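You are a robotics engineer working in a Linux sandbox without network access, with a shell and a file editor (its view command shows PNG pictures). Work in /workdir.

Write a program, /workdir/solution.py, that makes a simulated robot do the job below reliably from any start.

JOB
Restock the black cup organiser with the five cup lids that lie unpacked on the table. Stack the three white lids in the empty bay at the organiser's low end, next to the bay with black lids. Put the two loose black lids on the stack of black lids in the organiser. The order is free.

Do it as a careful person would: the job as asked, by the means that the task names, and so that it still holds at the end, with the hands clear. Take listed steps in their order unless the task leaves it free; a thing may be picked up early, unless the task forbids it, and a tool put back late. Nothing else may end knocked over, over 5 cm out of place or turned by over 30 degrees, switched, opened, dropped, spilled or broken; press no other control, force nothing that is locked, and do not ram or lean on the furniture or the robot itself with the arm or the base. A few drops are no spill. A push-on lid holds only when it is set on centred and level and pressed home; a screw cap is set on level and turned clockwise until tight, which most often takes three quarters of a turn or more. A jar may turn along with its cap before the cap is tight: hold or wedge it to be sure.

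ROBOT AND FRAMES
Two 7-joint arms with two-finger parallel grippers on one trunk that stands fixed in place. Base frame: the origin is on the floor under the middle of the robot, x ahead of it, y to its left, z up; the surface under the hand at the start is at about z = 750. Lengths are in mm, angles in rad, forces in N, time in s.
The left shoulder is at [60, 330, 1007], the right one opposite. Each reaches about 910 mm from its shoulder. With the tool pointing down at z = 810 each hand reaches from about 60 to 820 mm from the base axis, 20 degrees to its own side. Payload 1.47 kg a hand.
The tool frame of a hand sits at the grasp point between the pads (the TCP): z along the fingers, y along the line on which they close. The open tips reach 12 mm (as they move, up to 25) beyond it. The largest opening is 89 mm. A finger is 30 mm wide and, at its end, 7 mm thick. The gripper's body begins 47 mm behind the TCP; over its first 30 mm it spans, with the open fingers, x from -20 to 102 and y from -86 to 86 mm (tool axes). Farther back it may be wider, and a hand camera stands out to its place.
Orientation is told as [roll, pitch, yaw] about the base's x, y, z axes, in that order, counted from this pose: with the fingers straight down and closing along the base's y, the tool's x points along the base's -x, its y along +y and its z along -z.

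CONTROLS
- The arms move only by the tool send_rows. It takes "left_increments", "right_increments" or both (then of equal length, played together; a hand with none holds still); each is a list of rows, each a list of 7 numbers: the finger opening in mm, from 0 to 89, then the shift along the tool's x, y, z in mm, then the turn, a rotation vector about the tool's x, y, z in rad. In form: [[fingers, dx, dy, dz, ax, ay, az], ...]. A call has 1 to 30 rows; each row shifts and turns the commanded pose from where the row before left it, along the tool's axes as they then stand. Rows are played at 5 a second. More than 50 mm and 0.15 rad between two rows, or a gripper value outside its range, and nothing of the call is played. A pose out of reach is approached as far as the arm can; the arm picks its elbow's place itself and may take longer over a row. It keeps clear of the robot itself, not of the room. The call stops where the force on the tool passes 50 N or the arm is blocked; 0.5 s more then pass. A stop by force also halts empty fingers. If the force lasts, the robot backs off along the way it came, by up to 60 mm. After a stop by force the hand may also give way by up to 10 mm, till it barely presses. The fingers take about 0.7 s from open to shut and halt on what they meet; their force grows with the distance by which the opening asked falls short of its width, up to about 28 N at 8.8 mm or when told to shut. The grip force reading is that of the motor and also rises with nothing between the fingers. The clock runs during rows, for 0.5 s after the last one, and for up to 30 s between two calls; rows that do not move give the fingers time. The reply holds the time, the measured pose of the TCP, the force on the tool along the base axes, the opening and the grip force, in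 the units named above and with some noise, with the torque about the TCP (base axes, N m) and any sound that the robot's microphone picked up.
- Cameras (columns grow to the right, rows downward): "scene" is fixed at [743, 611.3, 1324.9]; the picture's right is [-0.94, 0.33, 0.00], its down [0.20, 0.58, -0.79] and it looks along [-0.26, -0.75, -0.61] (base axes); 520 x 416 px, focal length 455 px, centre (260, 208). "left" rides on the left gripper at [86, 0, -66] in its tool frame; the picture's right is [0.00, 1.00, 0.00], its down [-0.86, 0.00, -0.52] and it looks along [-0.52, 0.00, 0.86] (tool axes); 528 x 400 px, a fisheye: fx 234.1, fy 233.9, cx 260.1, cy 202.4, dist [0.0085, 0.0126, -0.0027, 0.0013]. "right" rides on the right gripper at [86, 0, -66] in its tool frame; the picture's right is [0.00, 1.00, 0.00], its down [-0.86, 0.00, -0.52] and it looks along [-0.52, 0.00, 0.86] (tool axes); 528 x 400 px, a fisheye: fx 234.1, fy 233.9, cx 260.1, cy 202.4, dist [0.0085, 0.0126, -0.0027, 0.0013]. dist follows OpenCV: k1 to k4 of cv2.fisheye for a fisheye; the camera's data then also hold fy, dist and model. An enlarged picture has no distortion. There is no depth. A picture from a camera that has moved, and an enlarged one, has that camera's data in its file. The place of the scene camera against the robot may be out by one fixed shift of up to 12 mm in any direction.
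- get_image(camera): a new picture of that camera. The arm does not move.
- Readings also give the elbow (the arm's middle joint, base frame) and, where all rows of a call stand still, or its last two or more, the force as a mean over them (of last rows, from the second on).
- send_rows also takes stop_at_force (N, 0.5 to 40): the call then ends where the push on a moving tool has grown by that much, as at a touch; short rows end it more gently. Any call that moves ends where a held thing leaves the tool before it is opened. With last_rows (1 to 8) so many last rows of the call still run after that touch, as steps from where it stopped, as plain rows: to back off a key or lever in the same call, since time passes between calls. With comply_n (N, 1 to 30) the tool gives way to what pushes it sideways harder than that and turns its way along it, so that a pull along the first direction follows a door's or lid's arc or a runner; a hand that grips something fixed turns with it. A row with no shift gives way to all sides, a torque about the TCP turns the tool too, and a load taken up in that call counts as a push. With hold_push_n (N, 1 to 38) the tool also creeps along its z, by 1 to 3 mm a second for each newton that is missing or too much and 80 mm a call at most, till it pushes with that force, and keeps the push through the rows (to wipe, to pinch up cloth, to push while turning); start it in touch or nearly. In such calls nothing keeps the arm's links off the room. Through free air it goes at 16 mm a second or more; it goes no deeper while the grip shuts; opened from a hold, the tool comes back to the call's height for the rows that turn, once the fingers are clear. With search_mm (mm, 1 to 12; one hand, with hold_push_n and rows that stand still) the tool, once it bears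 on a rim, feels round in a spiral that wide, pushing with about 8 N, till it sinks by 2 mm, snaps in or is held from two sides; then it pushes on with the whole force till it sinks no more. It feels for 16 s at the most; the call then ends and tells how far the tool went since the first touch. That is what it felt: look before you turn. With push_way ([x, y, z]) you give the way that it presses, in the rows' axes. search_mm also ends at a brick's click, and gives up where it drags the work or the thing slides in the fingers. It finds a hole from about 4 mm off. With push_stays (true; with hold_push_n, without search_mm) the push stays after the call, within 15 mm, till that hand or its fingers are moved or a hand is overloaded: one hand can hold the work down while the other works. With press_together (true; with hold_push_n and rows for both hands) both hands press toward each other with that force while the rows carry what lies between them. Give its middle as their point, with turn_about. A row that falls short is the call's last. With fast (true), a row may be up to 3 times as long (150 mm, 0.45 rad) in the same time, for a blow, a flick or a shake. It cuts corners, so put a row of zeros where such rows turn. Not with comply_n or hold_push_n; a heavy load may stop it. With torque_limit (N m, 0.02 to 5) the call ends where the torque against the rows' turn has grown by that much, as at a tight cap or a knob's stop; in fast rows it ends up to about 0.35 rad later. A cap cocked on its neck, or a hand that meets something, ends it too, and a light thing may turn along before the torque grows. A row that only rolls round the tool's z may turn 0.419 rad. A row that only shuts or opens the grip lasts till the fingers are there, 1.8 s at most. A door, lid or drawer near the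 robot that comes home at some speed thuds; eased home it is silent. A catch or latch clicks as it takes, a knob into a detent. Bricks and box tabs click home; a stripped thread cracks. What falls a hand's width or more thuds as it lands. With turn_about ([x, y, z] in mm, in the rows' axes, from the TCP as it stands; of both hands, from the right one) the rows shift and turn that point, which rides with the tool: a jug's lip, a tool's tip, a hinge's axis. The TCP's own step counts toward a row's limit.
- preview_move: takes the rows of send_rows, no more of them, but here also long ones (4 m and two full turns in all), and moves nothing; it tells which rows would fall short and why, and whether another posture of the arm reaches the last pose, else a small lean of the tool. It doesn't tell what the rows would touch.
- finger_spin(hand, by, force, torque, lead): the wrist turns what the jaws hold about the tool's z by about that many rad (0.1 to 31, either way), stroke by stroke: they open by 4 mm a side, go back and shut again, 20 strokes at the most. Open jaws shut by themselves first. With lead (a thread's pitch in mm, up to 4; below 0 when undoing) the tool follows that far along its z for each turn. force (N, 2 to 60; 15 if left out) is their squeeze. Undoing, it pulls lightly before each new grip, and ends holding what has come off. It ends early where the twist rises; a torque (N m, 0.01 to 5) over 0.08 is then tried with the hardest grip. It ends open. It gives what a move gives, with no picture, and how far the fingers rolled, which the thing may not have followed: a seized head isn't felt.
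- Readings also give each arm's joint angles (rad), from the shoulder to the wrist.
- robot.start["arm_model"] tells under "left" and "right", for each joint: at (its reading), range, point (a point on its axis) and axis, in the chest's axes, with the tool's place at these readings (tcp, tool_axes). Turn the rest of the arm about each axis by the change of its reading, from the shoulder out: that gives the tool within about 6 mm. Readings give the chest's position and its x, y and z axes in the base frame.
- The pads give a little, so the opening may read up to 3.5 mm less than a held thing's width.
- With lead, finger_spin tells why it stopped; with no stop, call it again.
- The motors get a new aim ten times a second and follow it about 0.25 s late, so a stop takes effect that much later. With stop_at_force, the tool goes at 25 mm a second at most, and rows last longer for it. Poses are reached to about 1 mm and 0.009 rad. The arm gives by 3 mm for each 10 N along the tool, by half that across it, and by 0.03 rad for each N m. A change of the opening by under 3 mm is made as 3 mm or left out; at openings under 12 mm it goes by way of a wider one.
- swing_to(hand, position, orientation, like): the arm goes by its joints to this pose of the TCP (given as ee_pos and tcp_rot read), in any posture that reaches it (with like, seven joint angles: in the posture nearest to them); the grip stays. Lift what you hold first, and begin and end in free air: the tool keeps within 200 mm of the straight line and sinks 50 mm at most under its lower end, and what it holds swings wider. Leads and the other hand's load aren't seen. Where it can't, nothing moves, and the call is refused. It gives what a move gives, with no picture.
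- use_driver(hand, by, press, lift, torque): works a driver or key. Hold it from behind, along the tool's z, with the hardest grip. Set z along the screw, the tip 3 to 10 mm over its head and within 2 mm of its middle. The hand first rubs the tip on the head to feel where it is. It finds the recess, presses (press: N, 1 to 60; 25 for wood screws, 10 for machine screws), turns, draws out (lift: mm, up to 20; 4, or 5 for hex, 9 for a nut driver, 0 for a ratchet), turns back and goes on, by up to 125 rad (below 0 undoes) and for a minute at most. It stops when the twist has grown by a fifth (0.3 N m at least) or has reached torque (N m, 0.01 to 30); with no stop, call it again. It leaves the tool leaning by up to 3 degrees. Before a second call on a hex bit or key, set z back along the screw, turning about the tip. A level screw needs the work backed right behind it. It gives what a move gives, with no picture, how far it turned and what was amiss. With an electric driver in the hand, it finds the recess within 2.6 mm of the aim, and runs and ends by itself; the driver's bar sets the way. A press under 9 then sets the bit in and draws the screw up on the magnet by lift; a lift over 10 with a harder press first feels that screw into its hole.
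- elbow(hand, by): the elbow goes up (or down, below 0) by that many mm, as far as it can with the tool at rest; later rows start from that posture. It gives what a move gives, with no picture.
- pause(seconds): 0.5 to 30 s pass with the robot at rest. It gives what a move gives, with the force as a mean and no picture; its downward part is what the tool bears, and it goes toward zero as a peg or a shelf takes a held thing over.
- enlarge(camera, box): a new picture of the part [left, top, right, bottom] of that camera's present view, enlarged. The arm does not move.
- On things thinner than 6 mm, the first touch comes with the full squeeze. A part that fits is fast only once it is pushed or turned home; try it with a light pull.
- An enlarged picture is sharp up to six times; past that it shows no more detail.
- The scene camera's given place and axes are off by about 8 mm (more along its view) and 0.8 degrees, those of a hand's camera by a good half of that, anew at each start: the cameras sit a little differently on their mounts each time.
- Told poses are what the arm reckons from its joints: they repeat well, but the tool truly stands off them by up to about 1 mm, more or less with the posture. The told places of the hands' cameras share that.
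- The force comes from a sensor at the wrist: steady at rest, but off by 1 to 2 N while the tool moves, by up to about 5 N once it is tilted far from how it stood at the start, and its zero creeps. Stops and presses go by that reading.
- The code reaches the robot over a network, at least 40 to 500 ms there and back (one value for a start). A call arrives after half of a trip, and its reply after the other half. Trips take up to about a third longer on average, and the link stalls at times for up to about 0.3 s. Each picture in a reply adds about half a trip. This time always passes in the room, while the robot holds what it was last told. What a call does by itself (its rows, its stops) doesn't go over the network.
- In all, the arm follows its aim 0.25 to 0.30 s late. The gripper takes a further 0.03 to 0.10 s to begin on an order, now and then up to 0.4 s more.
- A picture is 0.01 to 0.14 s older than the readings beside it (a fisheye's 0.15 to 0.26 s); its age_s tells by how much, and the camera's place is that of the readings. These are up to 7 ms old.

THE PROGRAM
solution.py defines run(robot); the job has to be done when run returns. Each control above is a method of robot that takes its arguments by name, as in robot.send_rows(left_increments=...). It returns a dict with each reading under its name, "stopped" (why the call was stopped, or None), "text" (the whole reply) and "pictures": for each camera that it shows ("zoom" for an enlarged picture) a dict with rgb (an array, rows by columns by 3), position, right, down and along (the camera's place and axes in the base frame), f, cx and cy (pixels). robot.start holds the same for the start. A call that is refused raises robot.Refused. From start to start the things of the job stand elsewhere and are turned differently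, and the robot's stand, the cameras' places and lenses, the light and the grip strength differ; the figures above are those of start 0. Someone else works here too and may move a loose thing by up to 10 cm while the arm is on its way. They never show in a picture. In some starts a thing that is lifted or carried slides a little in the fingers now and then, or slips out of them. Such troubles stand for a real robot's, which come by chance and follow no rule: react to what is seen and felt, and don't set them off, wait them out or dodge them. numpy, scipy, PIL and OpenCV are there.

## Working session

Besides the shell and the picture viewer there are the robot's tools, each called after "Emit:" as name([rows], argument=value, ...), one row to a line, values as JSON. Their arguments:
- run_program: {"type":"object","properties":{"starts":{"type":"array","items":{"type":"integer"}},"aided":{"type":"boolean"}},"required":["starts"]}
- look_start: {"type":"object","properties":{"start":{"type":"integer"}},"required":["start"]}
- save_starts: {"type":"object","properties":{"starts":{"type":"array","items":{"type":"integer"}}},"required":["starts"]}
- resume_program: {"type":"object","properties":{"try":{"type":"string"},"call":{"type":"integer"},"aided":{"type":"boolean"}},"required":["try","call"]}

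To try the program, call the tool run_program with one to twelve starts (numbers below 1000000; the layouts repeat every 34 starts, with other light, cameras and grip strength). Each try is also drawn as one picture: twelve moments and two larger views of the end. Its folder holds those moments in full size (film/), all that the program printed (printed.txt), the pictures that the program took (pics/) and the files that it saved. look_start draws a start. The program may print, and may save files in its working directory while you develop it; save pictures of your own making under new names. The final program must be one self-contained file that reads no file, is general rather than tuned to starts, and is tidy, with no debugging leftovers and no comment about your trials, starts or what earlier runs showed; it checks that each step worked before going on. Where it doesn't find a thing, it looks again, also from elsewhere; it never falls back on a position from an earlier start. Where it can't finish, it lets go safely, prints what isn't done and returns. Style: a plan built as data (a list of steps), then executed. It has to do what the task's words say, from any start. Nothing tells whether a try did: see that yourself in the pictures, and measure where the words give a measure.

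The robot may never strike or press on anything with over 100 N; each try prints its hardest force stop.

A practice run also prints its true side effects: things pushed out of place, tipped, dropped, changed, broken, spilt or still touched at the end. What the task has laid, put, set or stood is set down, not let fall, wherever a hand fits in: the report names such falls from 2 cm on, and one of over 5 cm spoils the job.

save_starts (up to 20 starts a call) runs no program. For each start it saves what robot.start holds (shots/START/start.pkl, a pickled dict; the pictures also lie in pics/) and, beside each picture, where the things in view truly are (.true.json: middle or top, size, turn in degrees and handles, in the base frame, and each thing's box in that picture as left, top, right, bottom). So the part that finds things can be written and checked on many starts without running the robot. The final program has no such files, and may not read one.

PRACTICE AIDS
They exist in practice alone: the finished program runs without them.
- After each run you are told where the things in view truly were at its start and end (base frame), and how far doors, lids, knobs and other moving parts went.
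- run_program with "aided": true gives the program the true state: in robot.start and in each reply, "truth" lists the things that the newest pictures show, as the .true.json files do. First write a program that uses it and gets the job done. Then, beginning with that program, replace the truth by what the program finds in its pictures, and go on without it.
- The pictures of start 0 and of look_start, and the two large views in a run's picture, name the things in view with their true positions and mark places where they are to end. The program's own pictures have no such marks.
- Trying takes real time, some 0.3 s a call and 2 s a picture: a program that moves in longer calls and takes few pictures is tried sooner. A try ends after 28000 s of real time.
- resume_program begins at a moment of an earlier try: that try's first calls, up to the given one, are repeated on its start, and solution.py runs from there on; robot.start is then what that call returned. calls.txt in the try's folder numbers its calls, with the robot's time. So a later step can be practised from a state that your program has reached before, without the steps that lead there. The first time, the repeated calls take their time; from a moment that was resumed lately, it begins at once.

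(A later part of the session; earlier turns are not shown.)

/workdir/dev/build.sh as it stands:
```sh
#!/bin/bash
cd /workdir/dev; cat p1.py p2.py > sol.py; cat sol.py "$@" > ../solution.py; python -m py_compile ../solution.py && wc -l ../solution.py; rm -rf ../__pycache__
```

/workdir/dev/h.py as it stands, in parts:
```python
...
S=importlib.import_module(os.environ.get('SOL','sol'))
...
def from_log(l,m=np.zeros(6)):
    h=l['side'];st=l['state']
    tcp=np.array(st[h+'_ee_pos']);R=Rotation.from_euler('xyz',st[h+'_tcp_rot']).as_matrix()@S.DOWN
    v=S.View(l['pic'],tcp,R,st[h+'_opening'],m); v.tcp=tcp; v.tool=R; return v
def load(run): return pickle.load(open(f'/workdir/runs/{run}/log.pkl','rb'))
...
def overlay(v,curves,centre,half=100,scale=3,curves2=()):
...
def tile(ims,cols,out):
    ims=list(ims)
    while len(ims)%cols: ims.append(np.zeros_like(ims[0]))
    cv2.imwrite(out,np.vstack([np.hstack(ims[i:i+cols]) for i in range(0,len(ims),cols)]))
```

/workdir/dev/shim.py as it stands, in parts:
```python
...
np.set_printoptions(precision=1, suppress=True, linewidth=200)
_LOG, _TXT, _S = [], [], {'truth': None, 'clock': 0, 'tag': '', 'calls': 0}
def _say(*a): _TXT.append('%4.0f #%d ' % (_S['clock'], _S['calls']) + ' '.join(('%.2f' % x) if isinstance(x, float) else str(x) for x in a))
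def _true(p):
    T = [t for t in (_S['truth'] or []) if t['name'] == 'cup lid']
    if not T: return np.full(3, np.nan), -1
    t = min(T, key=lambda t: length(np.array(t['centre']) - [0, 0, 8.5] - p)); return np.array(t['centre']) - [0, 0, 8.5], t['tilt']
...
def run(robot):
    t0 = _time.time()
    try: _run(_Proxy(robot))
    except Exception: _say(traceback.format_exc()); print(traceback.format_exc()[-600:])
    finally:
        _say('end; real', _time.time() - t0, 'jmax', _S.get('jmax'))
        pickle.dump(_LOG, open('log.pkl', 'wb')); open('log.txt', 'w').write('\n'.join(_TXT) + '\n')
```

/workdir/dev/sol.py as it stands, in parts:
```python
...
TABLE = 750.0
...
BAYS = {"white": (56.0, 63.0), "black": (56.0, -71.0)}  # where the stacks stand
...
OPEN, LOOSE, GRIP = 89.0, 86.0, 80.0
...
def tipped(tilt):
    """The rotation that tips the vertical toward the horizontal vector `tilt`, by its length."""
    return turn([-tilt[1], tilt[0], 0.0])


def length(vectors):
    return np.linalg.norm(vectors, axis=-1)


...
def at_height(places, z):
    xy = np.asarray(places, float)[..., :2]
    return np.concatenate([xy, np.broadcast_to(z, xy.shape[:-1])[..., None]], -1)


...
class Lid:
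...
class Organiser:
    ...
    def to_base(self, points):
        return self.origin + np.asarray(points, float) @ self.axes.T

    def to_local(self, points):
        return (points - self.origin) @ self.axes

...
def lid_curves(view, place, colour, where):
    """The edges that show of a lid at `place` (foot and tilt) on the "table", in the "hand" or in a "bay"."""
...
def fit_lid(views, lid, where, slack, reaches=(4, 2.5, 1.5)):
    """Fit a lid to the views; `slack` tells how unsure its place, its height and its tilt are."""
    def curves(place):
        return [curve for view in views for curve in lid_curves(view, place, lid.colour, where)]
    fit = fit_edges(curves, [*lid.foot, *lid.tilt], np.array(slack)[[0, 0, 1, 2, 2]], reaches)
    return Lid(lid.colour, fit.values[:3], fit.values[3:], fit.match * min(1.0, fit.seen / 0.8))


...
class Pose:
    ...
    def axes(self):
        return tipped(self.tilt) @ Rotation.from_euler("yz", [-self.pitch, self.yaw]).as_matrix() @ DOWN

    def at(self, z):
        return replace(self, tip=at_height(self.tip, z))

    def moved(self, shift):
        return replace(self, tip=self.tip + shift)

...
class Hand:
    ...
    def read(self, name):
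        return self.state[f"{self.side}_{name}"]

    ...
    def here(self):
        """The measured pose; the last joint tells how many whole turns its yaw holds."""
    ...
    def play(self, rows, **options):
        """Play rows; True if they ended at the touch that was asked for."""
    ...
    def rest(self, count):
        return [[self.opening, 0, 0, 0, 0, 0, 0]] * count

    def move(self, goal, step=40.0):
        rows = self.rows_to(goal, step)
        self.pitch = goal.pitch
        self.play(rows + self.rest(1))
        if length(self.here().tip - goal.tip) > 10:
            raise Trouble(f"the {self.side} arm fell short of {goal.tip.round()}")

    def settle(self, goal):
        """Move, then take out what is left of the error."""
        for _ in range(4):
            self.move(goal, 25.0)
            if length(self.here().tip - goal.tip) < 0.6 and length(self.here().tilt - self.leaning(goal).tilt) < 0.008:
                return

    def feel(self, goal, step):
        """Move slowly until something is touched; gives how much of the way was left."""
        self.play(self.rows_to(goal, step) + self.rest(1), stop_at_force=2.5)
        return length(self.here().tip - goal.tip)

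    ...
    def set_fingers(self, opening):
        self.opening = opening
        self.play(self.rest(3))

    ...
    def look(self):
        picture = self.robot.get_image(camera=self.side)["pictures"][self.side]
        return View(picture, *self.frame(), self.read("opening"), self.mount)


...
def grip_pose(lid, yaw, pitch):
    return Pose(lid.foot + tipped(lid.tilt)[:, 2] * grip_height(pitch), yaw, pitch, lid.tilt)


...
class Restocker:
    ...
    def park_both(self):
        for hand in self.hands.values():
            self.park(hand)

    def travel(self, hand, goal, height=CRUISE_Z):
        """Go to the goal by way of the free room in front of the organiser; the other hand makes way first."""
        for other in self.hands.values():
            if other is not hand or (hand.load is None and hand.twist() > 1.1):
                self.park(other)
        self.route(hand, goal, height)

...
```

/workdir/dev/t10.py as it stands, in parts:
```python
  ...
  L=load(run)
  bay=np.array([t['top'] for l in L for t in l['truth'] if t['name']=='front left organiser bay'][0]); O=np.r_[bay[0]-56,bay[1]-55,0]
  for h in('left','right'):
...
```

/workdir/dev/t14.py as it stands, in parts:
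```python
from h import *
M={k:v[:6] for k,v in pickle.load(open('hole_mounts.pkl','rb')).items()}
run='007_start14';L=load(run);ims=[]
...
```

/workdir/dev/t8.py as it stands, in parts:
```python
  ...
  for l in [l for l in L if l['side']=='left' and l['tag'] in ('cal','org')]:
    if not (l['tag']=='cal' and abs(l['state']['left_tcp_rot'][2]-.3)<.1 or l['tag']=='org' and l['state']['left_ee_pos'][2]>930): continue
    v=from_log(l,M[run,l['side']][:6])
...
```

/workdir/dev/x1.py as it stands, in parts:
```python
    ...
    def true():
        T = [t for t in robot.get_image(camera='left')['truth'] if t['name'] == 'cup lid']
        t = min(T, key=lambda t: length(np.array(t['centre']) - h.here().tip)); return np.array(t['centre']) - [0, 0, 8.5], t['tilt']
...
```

```bash
cd /workdir/dev; python - <<'E'
import pickle,json,glob,numpy as np
M=pickle.load(open('hole_mounts.pkl','rb'))
L=pickle.load(open('/workdir/runs/013_start0/log.pkl','rb'))
M['008_start0','left']=[l['mount'] for l in L if l['side']=='left'][-1]; M['008_start0','right']=[l['mount'] for l in L if l['side']=='right'][-1]
D={}
for st,x in ((0,-20),(2,-35),(4,-5),(5,10),(8,25),(23,38)):
    s=pickle.load(open(f'/workdir/shots/{st}/start.pkl','rb'))
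    T=[]
    for f in glob.glob(f'/workdir/shots/{st}/**/*.true.json',recursive=True):
        j=json.load(open(f)); T+=j if isinstance(j,list) else j.get('things',[])
    b=[t for t in T if 'front left' in t['name']][0]; b=b.get('centre') or b.get('top')
    lids=[t['centre'][:2] for t in T if t['name']=='cup lid' and t['centre'][2]<760][:5]
    D[st]=dict(key=[round(v) for v in s['left_ee_pos']],x=x,org=[b[0]-56,b[1]-55,0],lids=lids,mounts={h:np.round(M[f'008_start{st}',h],5).tolist() for h in ('left','right')})
open('known.py','w').write('\nKNOWN = '+repr(D)+'\n')
E
cat > x2.py <<'E'

def _stage(robot):
    K = min(KNOWN.values(), key=lambda k: length(np.subtract(k['key'], robot.start['left_ee_pos'])))
    job = Restocker(robot); job.park_both(); job.organiser = Organiser(K['org'])
    for s, h in job.hands.items(): h.mount = np.array(K['mounts'][s])
    for colour, side, xy, z in (('white', 'left', K['lids'][1], 818.), ('black', 'right', K['lids'][3], 820.)):
        h = job.hands[side]; foot = at_height(xy, TABLE)
        for k in range(6):
            p = grip_pose(Lid(colour, foot), 0.5 * h.sign, 0.1); h.opening = OPEN
            job.travel(h, p.at(835)); h.move(p.moved([0, 0, 15])); h.look(); t = _true(foot)[0]
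            if length((t - foot)[:2]) > 2: foot = at_height(t, TABLE); continue
            h.settle(p.moved([0, 0, 15])); h.feel(p, 2.5); h.set_fingers(80)
            try:
                h.move(p.at(z)); h.move(replace(p, tip=job.organiser.to_base([-80, BAYS[colour][1], z])))
                h.move(replace(p, tip=job.organiser.to_base([K['x'], BAYS[colour][1], z])))
            except Trouble:
                h.set_fingers(OPEN); h.move(h.here().at(900)); h.look(); foot = at_height(_true(h.here().at(750).tip)[0], TABLE); continue
            h.set_fingers(OPEN); h.play(h.rest(5)); break
        h.move(h.here().at(895)); h.look(); t, tilt = _true(h.here().at(780).tip)
        print(colour, K['x'], 'centre', job.organiser.to_local(t + [0, 0, 8.5]), 'tilt', tilt)
        for x, y, zz in ((-60, 0, 870), (-10, 60 * h.sign, 880), (-10, -60 * h.sign, 880), (56, 0, 860)):
            h.move(replace(p, tip=job.organiser.to_base([x, BAYS[colour][1] + y, zz]))); h.look()
    job.park_both()
_run = _stage
E
./build.sh shim.py known.py x2.py
```

```text
1013 ../solution.py
```

Emit:
run_program(starts=[0,2,4,5,8,23], aided=true)

```text
start 0: the program ran to its end; ended at 23 s after 13 calls; force stops 0; side effects: bag lid white is still touched; picture: runs/016_start0/film.png
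truly, at the start (base frame, mm): cup lid middle [596.0, 163.0, 758.0], turned 48.0 degrees; front left organiser bay top [746.0, 13.0, 753.0], turned -90.0 degrees; cup lid middle [475.0, -3.0, 758.0], turned -137.0 degrees; cup lid middle [509.0, -183.0, 758.0], turned 70.0 degrees; cup lid middle [542.0, -333.0, 758.0], turned 96.0 degrees; cup lid middle [787.0, 195.0, 758.0], turned -80.0 degrees; cup lid middle [746.0, -113.0, 785.0], turned 30.0 degrees; cup lid middle [746.0, -113.0, 791.0], turned 120.0 degrees; plastic bag middle [530.0, 348.0, 765.0]; wooden tray middle [528.0, 336.0, 758.0], turned -90.0 degrees; paper cup middle [926.0, -113.0, 923.0], turned 112.0 degrees; paper cup middle [926.0, -113.0, 907.0], turned 157.0 degrees; paper cup middle [926.0, -113.0, 892.0], turned -158.0 degrees; cup organiser middle [835.0, -42.0, 818.0], turned -90.0 degrees; paper cup middle [926.0, -8.0, 907.0], turned 67.0 degrees; paper cup middle [926.0, -8.0, 892.0], turned 112.0 degrees
truly, at the end (base frame, mm): cup lid middle [596.0, 163.0, 758.0], turned 48.0 degrees; front left organiser bay top [746.0, 13.0, 753.0], turned -90.0 degrees; cup lid middle [475.0, -3.0, 759.0], turned -137.0 degrees; cup lid middle [509.0, -183.0, 758.0], turned 70.0 degrees; cup lid middle [542.0, -333.0, 758.0], turned 96.0 degrees; front right organiser bay top [745.0, -113.0, 753.0], turned -90.0 degrees; cup lid middle [787.0, 195.0, 758.0], turned -80.0 degrees; cup lid middle [746.0, -113.0, 791.0], turned 120.0 degrees; wooden tray middle [528.0, 336.0, 758.0], turned -90.0 degrees; plastic bag middle [530.0, 348.0, 765.0]; cup organiser middle [835.0, -42.0, 818.0], turned -90.0 degrees
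                                     ~~~~~~~~~~~~~^^^^
  File "solution.py", line 956, in g
    if after: after(r, *a)
              ~~~~~^^^^^^^
  File "solution.py", line 963, in <lambda>
    _wrap(Hand, 'set_fingers', lambda r, h, o: _say('   fingers', float(o), h.read('opening'), h.read('finger_force'), 'tip', h.here().tip, 'closeup', float(_S['fit'].match), _S['fit'].foot - h.here().tip) if o < 85 else None)
                                                                                                                                                             ~~^^^^^^^
KeyError: 'fit'

start 2: the program ran to its end; ended at 17 s after 8 calls; force stops 0; side effects: none; picture: runs/016_start2/film.png
truly, at the start (base frame, mm): cup lid middle [516.0, 266.0, 758.0], turned 71.0 degrees; front left organiser bay top [646.0, 113.0, 753.0], turned -90.0 degrees; cup lid middle [420.0, 100.0, 758.0], turned -90.0 degrees; cup lid middle [465.0, -62.0, 758.0], turned -102.0 degrees; cup lid middle [536.0, -203.0, 758.0], turned -75.0 degrees; cup lid middle [666.0, 365.0, 758.0], turned -98.0 degrees; cup lid middle [646.0, -13.0, 785.0], turned 30.0 degrees; cup lid middle [646.0, -13.0, 791.0], turned 120.0 degrees; plastic bag middle [430.0, 448.0, 765.0]; wooden tray middle [428.0, 436.0, 758.0], turned -90.0 degrees
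truly, at the end (base frame, mm): cup lid middle [516.0, 266.0, 758.0], turned 71.0 degrees; front left organiser bay top [646.0, 113.0, 753.0], turned -90.0 degrees; cup lid middle [420.0, 100.0, 758.0], turned -90.0 degrees; cup lid middle [465.0, -62.0, 758.0], turned -102.0 degrees; cup lid middle [536.0, -203.0, 758.0], turned -75.0 degrees; front right organiser bay top [645.0, -13.0, 753.0], turned -90.0 degrees; cup lid middle [666.0, 365.0, 758.0], turned -98.0 degrees; cup lid middle [646.0, -13.0, 791.0], turned 120.0 degrees; wooden tray middle [428.0, 436.0, 758.0], turned -90.0 degrees; cup organiser middle [735.0, 58.0, 818.0], turned -90.0 degrees; plastic bag middle [430.0, 448.0, 765.0]; paper cup middle [690.0, -820.0, 815.0], turned -70.0 degrees; paper cup middle [826.0, 92.0, 907.0], turned 67.0 degrees
           ~^^^^^^^^^
  File "solution.py", line 533, in look
    return View(picture, *self.frame(), self.read("opening"), self.mount)
  File "solution.py", line 149, in __init__
    self.remount(mount)
    ~~~~~~~~~~~~^^^^^^^
  File "solution.py", line 162, in remount
    self.origin = np.array(self.picture["position"], float) + mount[3:] @ self.told_axes
                                                              ~~~~~~~~~~^~~~~~~~~~~~~~~~
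ValueError: matmul: Input operand 1 has a mismatch in its core dimension 0, with gufunc signature (n?,k),(k,m?)->(n?,m?) (size 3 is different from 10)

start 4: the program ran to its end; ended at 17 s after 8 calls; force stops 0; side effects: none; picture: runs/016_start4/film.png
truly, at the start (base frame, mm): cup lid middle [445.0, 261.0, 758.0], turned 119.0 degrees; front left organiser bay top [646.0, 113.0, 753.0], turned -90.0 degrees; cup lid middle [340.0, 78.0, 758.0], turned -157.0 degrees; cup lid middle [372.0, -77.0, 758.0], turned 84.0 degrees; cup lid middle [584.0, -226.0, 758.0], turned -112.0 degrees; front right organiser bay top [645.0, -13.0, 753.0], turned -90.0 degrees; cup lid middle [607.0, 274.0, 758.0], turned 166.0 degrees; cup lid middle [646.0, -13.0, 785.0], turned 30.0 degrees; cup lid middle [646.0, -13.0, 791.0], turned 120.0 degrees; plastic bag middle [430.0, 448.0, 765.0]; wooden tray middle [428.0, 436.0, 758.0], turned -90.0 degrees; paper cup middle [826.0, 92.0, 907.0], turned 67.0 degrees; paper cup middle [826.0, 92.0, 892.0], turned 112.0 degrees
truly, at the end (base frame, mm): cup lid middle [445.0, 261.0, 758.0], turned 119.0 degrees; front left organiser bay top [646.0, 113.0, 753.0], turned -90.0 degrees; cup lid middle [340.0, 78.0, 758.0], turned -157.0 degrees; cup lid middle [372.0, -77.0, 758.0], turned 84.0 degrees; cup lid middle [584.0, -226.0, 758.0], turned -112.0 degrees; front right organiser bay top [645.0, -13.0, 753.0], turned -90.0 degrees; cup lid middle [607.0, 274.0, 758.0], turned 166.0 degrees; cup lid middle [646.0, -13.0, 791.0], turned 120.0 degrees; wooden tray middle [428.0, 436.0, 758.0], turned -90.0 degrees; plastic bag middle [430.0, 448.0, 765.0]; cup organiser middle [735.0,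 58.0, 818.0], turned -90.0 degrees; paper cup middle [690.0, -820.0, 815.0], turned -70.0 degrees
           ~^^^^^^^^^
  File "solution.py", line 533, in look
    return View(picture, *self.frame(), self.read("opening"), self.mount)
  File "solution.py", line 149, in __init__
    self.remount(mount)
    ~~~~~~~~~~~~^^^^^^^
  File "solution.py", line 162, in remount
    self.origin = np.array(self.picture["position"], float) + mount[3:] @ self.told_axes
                                                              ~~~~~~~~~~^~~~~~~~~~~~~~~~
ValueError: matmul: Input operand 1 has a mismatch in its core dimension 0, with gufunc signature (n?,k),(k,m?)->(n?,m?) (size 3 is different from 10)

start 5: the program ran to its end; ended at 16 s after 9 calls; force stops 0; side effects: none; picture: runs/016_start5/film.png
truly, at the start (base frame, mm): cup lid middle [528.0, 217.0, 758.0], turned -178.0 degrees; front left organiser bay top [646.0, 63.0, 753.0], turned -90.0 degrees; cup lid middle [321.0, 114.0, 758.0], turned 148.0 degrees; cup lid middle [318.0, -75.0, 758.0], turned 87.0 degrees; cup lid middle [463.0, -205.0, 758.0], turned 125.0 degrees; front right organiser bay top [645.0, -63.0, 753.0], turned -90.0 degrees; cup lid middle [658.0, 294.0, 758.0], turned 23.0 degrees; cup lid middle [646.0, -63.0, 785.0], turned 30.0 degrees; cup lid middle [646.0, -63.0, 791.0], turned 120.0 degrees; plastic bag middle [430.0, 398.0, 765.0]; wooden tray middle [428.0, 386.0, 758.0], turned -90.0 degrees; paper cup middle [826.0, -63.0, 923.0], turned 112.0 degrees; paper cup middle [826.0, -63.0, 907.0], turned 157.0 degrees; paper cup middle [826.0, -63.0, 892.0], turned -158.0 degrees; cup organiser middle [735.0, 8.0, 818.0], turned -90.0 degrees; paper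 cup middle [826.0, 42.0, 907.0], turned 67.0 degrees
truly, at the end (base frame, mm): cup lid middle [528.0, 217.0, 758.0], turned -178.0 degrees; front left organiser bay top [646.0, 63.0, 753.0], turned -90.0 degrees; cup lid middle [375.0, 104.0, 758.0], turned 148.0 degrees; cup lid middle [318.0, -75.0, 758.0], turned 87.0 degrees; cup lid middle [463.0, -205.0, 758.0], turned 125.0 degrees; front right organiser bay top [645.0, -63.0, 753.0], turned -90.0 degrees; cup lid middle [658.0, 294.0, 758.0], turned 23.0 degrees; cup lid middle [646.0, -63.0, 791.0], turned 120.0 degrees; wooden tray middle [428.0, 386.0, 758.0], turned -90.0 degrees; plastic bag middle [430.0, 398.0, 765.0]
           ~^^^^^^^^^
  File "solution.py", line 533, in look
    return View(picture, *self.frame(), self.read("opening"), self.mount)
  File "solution.py", line 149, in __init__
    self.remount(mount)
    ~~~~~~~~~~~~^^^^^^^
  File "solution.py", line 162, in remount
    self.origin = np.array(self.picture["position"], float) + mount[3:] @ self.told_axes
                                                              ~~~~~~~~~~^~~~~~~~~~~~~~~~
ValueError: matmul: Input operand 1 has a mismatch in its core dimension 0, with gufunc signature (n?,k),(k,m?)->(n?,m?) (size 3 is different from 10)

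start 8: the program ran to its end; ended at 20 s after 9 calls; force stops 0; side effects: none; picture: runs/016_start8/film.png
truly, at the start (base frame, mm): cup lid middle [503.0, 206.0, 758.0], turned -29.0 degrees; front left organiser bay top [696.0, 63.0, 753.0], turned -90.0 degrees; cup lid middle [431.0, 51.0, 758.0], turned -81.0 degrees; cup lid middle [380.0, -79.0, 758.0], turned 13.0 degrees; cup lid middle [513.0, -134.0, 758.0], turned -12.0 degrees; front right organiser bay top [695.0, -63.0, 753.0], turned -90.0 degrees; cup lid middle [779.0, 204.0, 758.0], turned 172.0 degrees; cup lid middle [696.0, -63.0, 785.0], turned 30.0 degrees; cup lid middle [696.0, -63.0, 791.0], turned 120.0 degrees; plastic bag middle [480.0, 398.0, 765.0]; wooden tray middle [478.0, 386.0, 758.0], turned -90.0 degrees; paper cup middle [876.0, -63.0, 923.0], turned 112.0 degrees; paper cup middle [876.0, -63.0, 907.0], turned 157.0 degrees; paper cup middle [876.0, -63.0, 892.0], turned -158.0 degrees; paper cup middle [876.0, -63.0, 876.0], turned -113.0 degrees; paper cup middle [876.0, -63.0, 860.0], turned -68.0 degrees
truly, at the end (base frame, mm): cup lid middle [503.0, 206.0, 758.0], turned -29.0 degrees; front left organiser bay top [696.0, 63.0, 753.0], turned -90.0 degrees; cup lid middle [431.0, 51.0, 758.0], turned -81.0 degrees; cup lid middle [380.0, -79.0, 758.0], turned 13.0 degrees; cup lid middle [513.0, -134.0, 758.0], turned -12.0 degrees; front right organiser bay top [695.0, -63.0, 753.0], turned -90.0 degrees; cup lid middle [779.0, 204.0, 758.0], turned 172.0 degrees; cup lid middle [696.0, -63.0, 785.0], turned 30.0 degrees; cup lid middle [696.0, -63.0, 791.0], turned 120.0 degrees; wooden tray middle [478.0, 386.0, 758.0], turned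 -90.0 degrees; plastic bag middle [480.0, 398.0, 765.0]; cup organiser middle [785.0, 8.0, 818.0], turned -90.0 degrees
           ~^^^^^^^^^
  File "solution.py", line 533, in look
    return View(picture, *self.frame(), self.read("opening"), self.mount)
  File "solution.py", line 149, in __init__
    self.remount(mount)
    ~~~~~~~~~~~~^^^^^^^
  File "solution.py", line 162, in remount
    self.origin = np.array(self.picture["position"], float) + mount[3:] @ self.told_axes
                                                              ~~~~~~~~~~^~~~~~~~~~~~~~~~
ValueError: matmul: Input operand 1 has a mismatch in its core dimension 0, with gufunc signature (n?,k),(k,m?)->(n?,m?) (size 3 is different from 10)

start 23: the program ran to its end; ended at 18 s after 9 calls; force stops 0; side effects: none; picture: runs/016_start23/film.png
truly, at the start (base frame, mm): cup lid middle [421.0, 228.0, 758.0], turned 93.0 degrees; front left organiser bay top [646.0, 63.0, 753.0], turned -90.0 degrees; cup lid middle [337.0, 69.0, 758.0], turned 154.0 degrees; cup lid middle [340.0, -74.0, 758.0], turned 110.0 degrees; cup lid middle [452.0, -230.0, 758.0], turned -45.0 degrees; front right organiser bay top [645.0, -63.0, 753.0], turned -90.0 degrees; cup lid middle [696.0, 230.0, 758.0], turned -111.0 degrees; cup lid middle [646.0, -63.0, 785.0], turned 30.0 degrees; cup lid middle [646.0, -63.0, 791.0], turned 120.0 degrees; plastic bag middle [430.0, 398.0, 765.0]; wooden tray middle [428.0, 386.0, 758.0], turned -90.0 degrees; paper cup middle [826.0, 42.0, 907.0], turned 67.0 degrees; paper cup middle [826.0, 42.0, 892.0], turned 112.0 degrees; cup organiser middle [735.0, 8.0, 818.0], turned -90.0 degrees; paper cup middle [826.0, -63.0, 923.0], turned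 112.0 degrees; paper cup middle [826.0, -63.0, 907.0], turned 157.0 degrees
truly, at the end (base frame, mm): cup lid middle [421.0, 228.0, 758.0], turned 93.0 degrees; front left organiser bay top [646.0, 63.0, 753.0], turned -90.0 degrees; cup lid middle [337.0, 69.0, 758.0], turned 154.0 degrees; cup lid middle [340.0, -74.0, 758.0], turned 110.0 degrees; cup lid middle [452.0, -230.0, 758.0], turned -45.0 degrees; front right organiser bay top [645.0, -63.0, 753.0], turned -90.0 degrees; cup lid middle [696.0, 230.0, 758.0], turned -111.0 degrees; cup lid middle [646.0, -63.0, 791.0], turned 120.0 degrees; wooden tray middle [428.0, 386.0, 758.0], turned -90.0 degrees; plastic bag middle [430.0, 398.0, 765.0]; cup organiser middle [735.0, 8.0, 818.0], turned -90.0 degrees
           ~^^^^^^^^^
  File "solution.py", line 533, in look
    return View(picture, *self.frame(), self.read("opening"), self.mount)
  File "solution.py", line 149, in __init__
    self.remount(mount)
    ~~~~~~~~~~~~^^^^^^^
  File "solution.py", line 162, in remount
    self.origin = np.array(self.picture["position"], float) + mount[3:] @ self.told_axes
                                                              ~~~~~~~~~~^~~~~~~~~~~~~~~~
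ValueError: matmul: Input operand 1 has a mismatch in its core dimension 0, with gufunc signature (n?,k),(k,m?)->(n?,m?) (size 3 is different from 10)
```

```bash
cd /workdir/dev; python - <<'E'
exec(open('known.py').read())
for k,v in KNOWN.items():
    for h in v['mounts']: print(k,h,v['mounts'][h][:7]); v['mounts'][h]=v['mounts'][h][:6]
open('known.py','w').write('\nKNOWN = '+repr(KNOWN)+'\n')
E
sed -i "s/'tag': '', 'calls': 0}/'tag': '', 'calls': 0, 'fit': Lid('white', np.zeros(3))}/" shim.py; sed -i 's/print(traceback.format_exc()\[-600:\])/print(traceback.format_exc()[-250:])/' shim.py; ./build.sh shim.py known.py x2.py
```

```text
0 left [0.00157, 0.00376, 0.00177, -2.60176, 1.61185, -0.03842]
0 right [-0.00203, 0.00669, 0.00569, -2.28864, 0.73451, -4.10324]
2 left [-0.00557, 0.00709, 0.0035, 0.60882, 4.25169, -7.72902, 765.69998]
2 right [-0.00609, 0.00424, 0.00605, -1.19919, 3.84646, 2.31465, 765.7]
4 left [-0.00016, 0.00163, -0.00337, 1.94885, 0.02888, 2.41783, 765.7]
4 right [-0.0025, 0.00879, 0.01004, 0.11937, -0.19779, 10.60677, 765.70003]
5 left [-0.01283, 0.00768, 0.00139, 3.58131, -4.61633, 4.99966, 765.70001]
5 right [0.00403, -0.00462, -0.00452, 4.19169, 0.17381, -3.42566, 765.69999]
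8 left [0.00439, 0.00482, -0.00145, 1.18624, 2.00675, -11.35785, 765.69999]
8 right [-0.00526, 0.00269, 0.00897, 0.4076, 0.73038, 5.74171, 765.70003]
23 left [0.00289, 0.00412, 0.00018, 2.42369, 2.40481, -0.32226, 765.70003]
23 right [0.00452, -0.00582, 0.00551, -3.23628, 3.0621, 10.57682, 765.70002]
1013 ../solution.py
```

Emit:
run_program(starts=[0], aided=true)

```text
start 0: the program ran to its end; ended at 81 s after 59 calls; force stops 0; side effects: bag lid white tipped; bag lid black tipped; picture: runs/017_start0/film.png
truly, at the start (base frame, mm): cup lid middle [596.0, 163.0, 758.0], turned 48.0 degrees; front left organiser bay top [746.0, 13.0, 753.0], turned -90.0 degrees; cup lid middle [475.0, -3.0, 758.0], turned -137.0 degrees; cup lid middle [509.0, -183.0, 758.0], turned 70.0 degrees; cup lid middle [542.0, -333.0, 758.0], turned 96.0 degrees; cup lid middle [787.0, 195.0, 758.0], turned -80.0 degrees; cup lid middle [746.0, -113.0, 785.0], turned 30.0 degrees; cup lid middle [746.0, -113.0, 791.0], turned 120.0 degrees; plastic bag middle [530.0, 348.0, 765.0]; wooden tray middle [528.0, 336.0, 758.0], turned -90.0 degrees; paper cup middle [926.0, -113.0, 923.0], turned 112.0 degrees; paper cup middle [926.0, -113.0, 907.0], turned 157.0 degrees; paper cup middle [926.0, -113.0, 892.0], turned -158.0 degrees; cup organiser middle [835.0, -42.0, 818.0], turned -90.0 degrees; paper cup middle [926.0, -8.0, 907.0], turned 67.0 degrees; paper cup middle [926.0, -8.0, 892.0], turned 112.0 degrees
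truly, at the end (base frame, mm): cup lid middle [596.0, 163.0, 758.0], turned 48.0 degrees; front left organiser bay top [746.0, 13.0, 753.0], turned -90.0 degrees; cup lid middle [673.0, 15.0, 793.0], turned -130.0 degrees; cup lid middle [509.0, -183.0, 758.0], turned 70.0 degrees; cup lid middle [672.0, -105.0, 793.0], turned 97.0 degrees; front right organiser bay top [745.0, -113.0, 753.0], turned -90.0 degrees; cup lid middle [787.0, 195.0, 758.0], turned -80.0 degrees; cup lid middle [746.0, -113.0, 761.0], turned 30.0 degrees; cup lid middle [746.0, -113.0, 767.0], turned 120.0 degrees; cup lid middle [746.0, -113.0, 773.0], turned -150.0 degrees; cup lid middle [746.0, -113.0, 779.0], turned -60.0 degrees; cup lid middle [746.0, -113.0, 785.0], turned 30.0 degrees; cup lid middle [746.0, -113.0, 791.0], turned 120.0 degrees; plastic bag middle [530.0, 348.0, 765.0]; wooden tray middle [528.0, 336.0, 758.0], turned -90.0 degrees
white -20 centre [-17.  57. 793.] tilt 55
black -20 centre [-18. -63. 793.] tilt 55
```

Emit:
run_program(starts=[2,4,5,8,23], aided=true)

```text
start 2: the program ran to its end; ended at 83 s after 53 calls; force stops 0; side effects: bag lid black tipped; bag lid white was dropped, not set down; picture: runs/018_start2/film.png
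truly, at the start (base frame, mm): cup lid middle [516.0, 266.0, 758.0], turned 71.0 degrees; front left organiser bay top [646.0, 113.0, 753.0], turned -90.0 degrees; cup lid middle [420.0, 100.0, 758.0], turned -90.0 degrees; cup lid middle [465.0, -62.0, 758.0], turned -102.0 degrees; cup lid middle [536.0, -203.0, 758.0], turned -75.0 degrees; cup lid middle [666.0, 365.0, 758.0], turned -98.0 degrees; cup lid middle [646.0, -13.0, 785.0], turned 30.0 degrees; cup lid middle [646.0, -13.0, 791.0], turned 120.0 degrees; plastic bag middle [430.0, 448.0, 765.0]; wooden tray middle [428.0, 436.0, 758.0], turned -90.0 degrees
truly, at the end (base frame, mm): cup lid middle [516.0, 266.0, 758.0], turned 71.0 degrees; front left organiser bay top [646.0, 113.0, 753.0], turned -90.0 degrees; cup lid middle [514.0, 109.0, 758.0], turned -110.0 degrees; cup lid middle [465.0, -62.0, 758.0], turned -102.0 degrees; cup lid middle [565.0, -29.0, 786.0], turned -91.0 degrees; front right organiser bay top [645.0, -13.0, 753.0], turned -90.0 degrees; cup lid middle [666.0, 365.0, 758.0], turned -98.0 degrees; cup lid middle [646.0, -13.0, 761.0], turned 30.0 degrees; cup lid middle [646.0, -13.0, 767.0], turned 120.0 degrees; cup lid middle [646.0, -13.0, 773.0], turned -150.0 degrees; cup lid middle [646.0, -13.0, 779.0], turned -60.0 degrees; cup lid middle [646.0, -13.0, 785.0], turned 30.0 degrees; cup lid middle [646.0, -13.0, 791.0], turned 120.0 degrees; plastic bag middle [430.0, 448.0, 765.0]; wooden tray middle [428.0, 436.0, 758.0], turned -90.0 degrees; paper cup middle [690.0, -820.0, 815.0], turned -70.0 degrees
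white -35 centre [-76.  51. 758.] tilt 0
black -35 centre [-25. -87. 786.] tilt 39

start 4: the program ran to its end; ended at 86 s after 55 calls; force stops 0; side effects: bag lid white tipped; bag lid black tipped; picture: runs/018_start4/film.png
truly, at the start (base frame, mm): cup lid middle [445.0, 261.0, 758.0], turned 119.0 degrees; front left organiser bay top [646.0, 113.0, 753.0], turned -90.0 degrees; cup lid middle [340.0, 78.0, 758.0], turned -157.0 degrees; cup lid middle [372.0, -77.0, 758.0], turned 84.0 degrees; cup lid middle [584.0, -226.0, 758.0], turned -112.0 degrees; front right organiser bay top [645.0, -13.0, 753.0], turned -90.0 degrees; cup lid middle [607.0, 274.0, 758.0], turned 166.0 degrees; cup lid middle [646.0, -13.0, 785.0], turned 30.0 degrees; cup lid middle [646.0, -13.0, 791.0], turned 120.0 degrees; plastic bag middle [430.0, 448.0, 765.0]; wooden tray middle [428.0, 436.0, 758.0], turned -90.0 degrees; paper cup middle [826.0, 92.0, 907.0], turned 67.0 degrees; paper cup middle [826.0, 92.0, 892.0], turned 112.0 degrees
truly, at the end (base frame, mm): cup lid middle [445.0, 261.0, 758.0], turned 119.0 degrees; front left organiser bay top [646.0, 113.0, 753.0], turned -90.0 degrees; cup lid middle [576.0, 122.0, 796.0], turned -138.0 degrees; cup lid middle [372.0, -77.0, 758.0], turned 84.0 degrees; cup lid middle [576.0, -11.0, 796.0], turned -99.0 degrees; front right organiser bay top [645.0, -13.0, 753.0], turned -90.0 degrees; cup lid middle [607.0, 274.0, 758.0], turned 166.0 degrees; cup lid middle [646.0, -13.0, 761.0], turned 30.0 degrees; cup lid middle [646.0, -13.0, 767.0], turned 120.0 degrees; cup lid middle [646.0, -13.0, 773.0], turned -150.0 degrees; cup lid middle [646.0, -13.0, 779.0], turned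 -60.0 degrees; cup lid middle [646.0, -13.0, 785.0], turned 30.0 degrees; cup lid middle [646.0, -13.0, 791.0], turned 120.0 degrees; plastic bag middle [430.0, 448.0, 765.0]; wooden tray middle [428.0, 436.0, 758.0], turned -90.0 degrees; paper cup middle [690.0, -820.0, 815.0], turned -70.0 degrees
white -5 centre [-14.  64. 796.] tilt 61
black -5 centre [-14. -69. 796.] tilt 62

start 5: the program ran to its end; ended at 73 s after 55 calls; force stops 0; side effects: none; picture: runs/018_start5/film.png
truly, at the start (base frame, mm): cup lid middle [528.0, 217.0, 758.0], turned -178.0 degrees; front left organiser bay top [646.0, 63.0, 753.0], turned -90.0 degrees; cup lid middle [321.0, 114.0, 758.0], turned 148.0 degrees; cup lid middle [318.0, -75.0, 758.0], turned 87.0 degrees; cup lid middle [463.0, -205.0, 758.0], turned 125.0 degrees; front right organiser bay top [645.0, -63.0, 753.0], turned -90.0 degrees; cup lid middle [658.0, 294.0, 758.0], turned 23.0 degrees; cup lid middle [646.0, -63.0, 785.0], turned 30.0 degrees; cup lid middle [646.0, -63.0, 791.0], turned 120.0 degrees; plastic bag middle [430.0, 398.0, 765.0]; wooden tray middle [428.0, 386.0, 758.0], turned -90.0 degrees; paper cup middle [826.0, -63.0, 923.0], turned 112.0 degrees; paper cup middle [826.0, -63.0, 907.0], turned 157.0 degrees; paper cup middle [826.0, -63.0, 892.0], turned -158.0 degrees; cup organiser middle [735.0, 8.0, 818.0], turned -90.0 degrees; paper cup middle [826.0, 42.0, 907.0], turned 67.0 degrees
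truly, at the end (base frame, mm): cup lid middle [528.0, 217.0, 758.0], turned -178.0 degrees; front left organiser bay top [646.0, 63.0, 753.0], turned -90.0 degrees; cup lid middle [649.0, 80.0, 761.0], turned 156.0 degrees; cup lid middle [318.0, -75.0, 758.0], turned 87.0 degrees; cup lid middle [601.0, -63.0, 811.0], turned 124.0 degrees; front right organiser bay top [645.0, -63.0, 753.0], turned -90.0 degrees; cup lid middle [658.0, 294.0, 758.0], turned 23.0 degrees; cup lid middle [646.0, -63.0, 761.0], turned 30.0 degrees; cup lid middle [646.0, -63.0, 767.0], turned 120.0 degrees; cup lid middle [646.0, -63.0, 773.0], turned -150.0 degrees; cup lid middle [646.0, -63.0, 779.0], turned -60.0 degrees; cup lid middle [646.0, -63.0, 785.0], turned 30.0 degrees; cup lid middle [646.0, -63.0, 791.0], turned 120.0 degrees; plastic bag middle [430.0, 398.0, 765.0]; wooden tray middle [428.0, 386.0, 758.0], turned -90.0 degrees
white 10 centre [ 59.  72. 761.] tilt 0
black 10 centre [ 11. -71. 811.] tilt 4

start 8: the program ran to its end; ended at 82 s after 61 calls; force stops 0; side effects: bag lid white tipped; picture: runs/018_start8/film.png
truly, at the start (base frame, mm): cup lid middle [503.0, 206.0, 758.0], turned -29.0 degrees; front left organiser bay top [696.0, 63.0, 753.0], turned -90.0 degrees; cup lid middle [431.0, 51.0, 758.0], turned -81.0 degrees; cup lid middle [380.0, -79.0, 758.0], turned 13.0 degrees; cup lid middle [513.0, -134.0, 758.0], turned -12.0 degrees; front right organiser bay top [695.0, -63.0, 753.0], turned -90.0 degrees; cup lid middle [779.0, 204.0, 758.0], turned 172.0 degrees; cup lid middle [696.0, -63.0, 785.0], turned 30.0 degrees; cup lid middle [696.0, -63.0, 791.0], turned 120.0 degrees; plastic bag middle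 [480.0, 398.0, 765.0]; wooden tray middle [478.0, 386.0, 758.0], turned -90.0 degrees; paper cup middle [876.0, -63.0, 923.0], turned 112.0 degrees; paper cup middle [876.0, -63.0, 907.0], turned 157.0 degrees; paper cup middle [876.0, -63.0, 892.0], turned -158.0 degrees; paper cup middle [876.0, -63.0, 876.0], turned -113.0 degrees; paper cup middle [876.0, -63.0, 860.0], turned -68.0 degrees
truly, at the end (base frame, mm): cup lid middle [503.0, 206.0, 758.0], turned -29.0 degrees; front left organiser bay top [696.0, 63.0, 753.0], turned -90.0 degrees; cup lid middle [675.0, 71.0, 789.0], turned -81.0 degrees; cup lid middle [380.0, -79.0, 758.0], turned 13.0 degrees; cup lid middle [665.0, -63.0, 810.0], turned -12.0 degrees; front right organiser bay top [695.0, -63.0, 753.0], turned -90.0 degrees; cup lid middle [779.0, 204.0, 758.0], turned 172.0 degrees; cup lid middle [696.0, -63.0, 761.0], turned 30.0 degrees; cup lid middle [696.0, -63.0, 767.0], turned 120.0 degrees; cup lid middle [696.0, -63.0, 773.0], turned -150.0 degrees; cup lid middle [696.0, -63.0, 779.0], turned -60.0 degrees; cup lid middle [696.0, -63.0, 785.0], turned 30.0 degrees; cup lid middle [696.0, -63.0, 791.0], turned 120.0 degrees; plastic bag middle [480.0, 398.0, 765.0]; wooden tray middle [478.0, 386.0, 758.0], turned -90.0 degrees
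white 25 centre [ 35.  63. 789.] tilt 39
black 25 centre [ 25. -71. 810.] tilt 3

start 23: the program ran to its end; ended at 89 s after 69 calls; force stops 0; side effects: bag lid white was dropped, not set down; picture: runs/018_start23/film.png
truly, at the start (base frame, mm): cup lid middle [421.0, 228.0, 758.0], turned 93.0 degrees; front left organiser bay top [646.0, 63.0, 753.0], turned -90.0 degrees; cup lid middle [337.0, 69.0, 758.0], turned 154.0 degrees; cup lid middle [340.0, -74.0, 758.0], turned 110.0 degrees; cup lid middle [452.0, -230.0, 758.0], turned -45.0 degrees; front right organiser bay top [645.0, -63.0, 753.0], turned -90.0 degrees; cup lid middle [696.0, 230.0, 758.0], turned -111.0 degrees; cup lid middle [646.0, -63.0, 785.0], turned 30.0 degrees; cup lid middle [646.0, -63.0, 791.0], turned 120.0 degrees; plastic bag middle [430.0, 398.0, 765.0]; wooden tray middle [428.0, 386.0, 758.0], turned -90.0 degrees; paper cup middle [826.0, 42.0, 907.0], turned 67.0 degrees; paper cup middle [826.0, 42.0, 892.0], turned 112.0 degrees; cup organiser middle [735.0, 8.0, 818.0], turned -90.0 degrees; paper cup middle [826.0, -63.0, 923.0], turned 112.0 degrees; paper cup middle [826.0, -63.0, 907.0], turned 157.0 degrees
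truly, at the end (base frame, mm): cup lid middle [421.0, 228.0, 758.0], turned 93.0 degrees; front left organiser bay top [646.0, 63.0, 753.0], turned -90.0 degrees; cup lid middle [651.0, 67.0, 761.0], turned 178.0 degrees; cup lid middle [340.0, -74.0, 758.0], turned 110.0 degrees; cup lid middle [628.0, -64.0, 810.0], turned -38.0 degrees; front right organiser bay top [645.0, -63.0, 753.0], turned -90.0 degrees; cup lid middle [696.0, 230.0, 758.0], turned -111.0 degrees; cup lid middle [646.0, -63.0, 761.0], turned 30.0 degrees; cup lid middle [646.0, -63.0, 767.0], turned 120.0 degrees; cup lid middle [646.0, -63.0, 773.0], turned -150.0 degrees; cup lid middle [646.0, -63.0, 779.0], turned -60.0 degrees; cup lid middle [646.0, -63.0, 785.0], turned 30.0 degrees; cup lid middle [646.0, -63.0, 791.0], turned 120.0 degrees; plastic bag middle [430.0, 398.0, 765.0]; wooden tray middle [428.0, 386.0, 758.0], turned -90.0 degrees
white 38 centre [ 61.  59. 761.] tilt 0
black 38 centre [ 56. -71. 791.] tilt 0
```

```bash
cd /workdir/dev; cat > t18.py <<'E'
from h import *
exec(open('known.py').read())
from dataclasses import replace
def guesses(org,colour,floor):
    G=[]
    for y in S.BAYS[colour][1]+np.arange(-24,25,12):
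        for x in (5,17,29,41): G.append(S.Lid(colour,org.to_base([x,y,802])))
        for way,ground in ((-1,S.TABLE),(1,floor)):
            for t in np.arange(0.5,1.25,0.14):
                x=way*((802-ground)/np.tan(t)-47.5*np.cos(t))
                G.append(S.Lid(colour,org.to_base([x,y,ground+47.5*np.sin(t)]),way*t*org.axes[:2,0]))
    return G
ims=[]
for st,run in ((0,'017_start0'),(2,'018_start2'),(4,'018_start4'),(5,'018_start5'),(8,'018_start8'),(23,'018_start23')):
    L=load(run); org=S.Organiser(KNOWN[st]['org'])
    for colour,side in (('white','left'),('black','right')):
        ls=[l for l in L if l['side']==side][-4:]; V=[from_log(l,l['mount']) for l in ls]
        T=[t for l in ls for t in l['truth'] if t['name']=='cup lid']
        t=min(T,key=lambda t:S.length(np.array(t['centre'])-org.to_base([-20,S.BAYS[colour][1],850])))
        out=[]
        for sel in ((1,2),(0,3),(0,1,2,3)):
            t0=time.time(); vs=[V[k] for k in sel]
            F=[S.fit_lid(vs,g,'bay',(10,10,0.2),(8,4,2)) for g in guesses(org,colour,753)]
            F=[f for f in F if org.to_local(f.foot)[0]<46] or F
            b=max(F,key=lambda f:f.match); b=S.fit_lid(vs,b,'bay',(6,6,0.1))
            c=b.foot+S.tipped(b.tilt)[:,2]*8.5
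            out.append('%s %2.0f m%.2f'%(c-t['centre'],S.length(np.array(b.tilt))*57.3,b.match))
        print(st,colour,org.to_local(np.array(t['centre'])),t['tilt'],'|',' | '.join(out),'%.0fs'%(time.time()-t0))
        if t['tilt']>0: ims+= [cv2.resize(overlay(V[k],S.lid_curves(V[k],np.r_[b.foot,b.tilt],colour,'bay'),c,120,2),(320,320),interpolation=cv2.INTER_AREA) for k in (0,1)]
tile(ims,6,'m1.png')
E
python t18.py
```

```text
0 white [-17.  57. 793.] 55 | [-2.7 -0.5 -1.4] 62 m0.61 | [-2.6  0.7  4.2] 60 m0.60 | [ 4.  -6.3  0.4] 44 m0.47 2s
0 black [-18. -63. 793.] 55 | [ 33.4 -20.7   4.6] 51 m0.39 | [-0.7  1.4  4.2] 57 m0.43 | [ 5.8 -5.7 -3. ] 41 m0.34 2s
2 white [-76.  51. 758.] 0 | [89.8 11.8 32.2] 45 m0.25 | [ 7.8 -7.1 21.2]  4 m0.42 | [ 8.  -7.1 20.3]  4 m0.26 2s
2 black [-25. -87. 786.] 39 | [1.1 1.1 0.7] 33 m0.57 | [64.4 22.8 18.5]  6 m0.37 | [1.3 1.2 0.6] 33 m0.46 2s
4 white [-14.  64. 796.] 61 | [-2.   0.1 -2.2] 66 m0.62 | [ 3.9 -5.7 10.2] 55 m0.51 | [ 4.6 -8.6 -1.1] 50 m0.42 2s
4 black [-14. -69. 796.] 62 | [43. 14. -1.] 38 m0.36 | [-0.3  1.7  4. ] 63 m0.34 | [ 1.3  6.1 -0.1] 58 m0.29 2s
5 white [ 59.  72. 761.] 0 | [-50.4  10.4  45.7]  8 m0.35 | [-13.9  -7.3  10. ] 25 m0.35 | [-13.4  -7.2   8.4] 24 m0.27 2s
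5 black [ 11. -71. 811.] 4 | [-0.3 -0.2  0.5]  3 m0.75 | [ 1.4 -1.7 -2.3]  2 m0.73 | [ 1.4 -1.4 -1.9]  2 m0.69 2s
8 white [ 35.  63. 789.] 39 | [-1.4 -0.4  0.7] 37 m0.86 | [ 1.5  0.2 -2.6] 37 m0.71 | [ 1.1  0.4 -2.2] 37 m0.74 2s
8 black [ 25. -71. 810.] 3 | [-2.3  0.1  2.6]  3 m0.73 | [ 1.3 -0.7 -1.8]  3 m0.81 | [ 1.3 -1.  -1.5]  2 m0.70 2s
23 white [ 61.  59. 761.] 0 | [-21.9   3.4  18.1]  4 m0.42 | [-27.5  -7.4  31.6] 14 m0.39 | [-36.2 -15.4  36.4]  9 m0.30 2s
23 black [ 38. -72. 810.] 2 | [-2.4 -0.4  1. ]  1 m0.73 | [ 1.6 -0.9 -2.6]  3 m0.80 | [ 1.5 -1.  -2.5]  2 m0.67 2s
```

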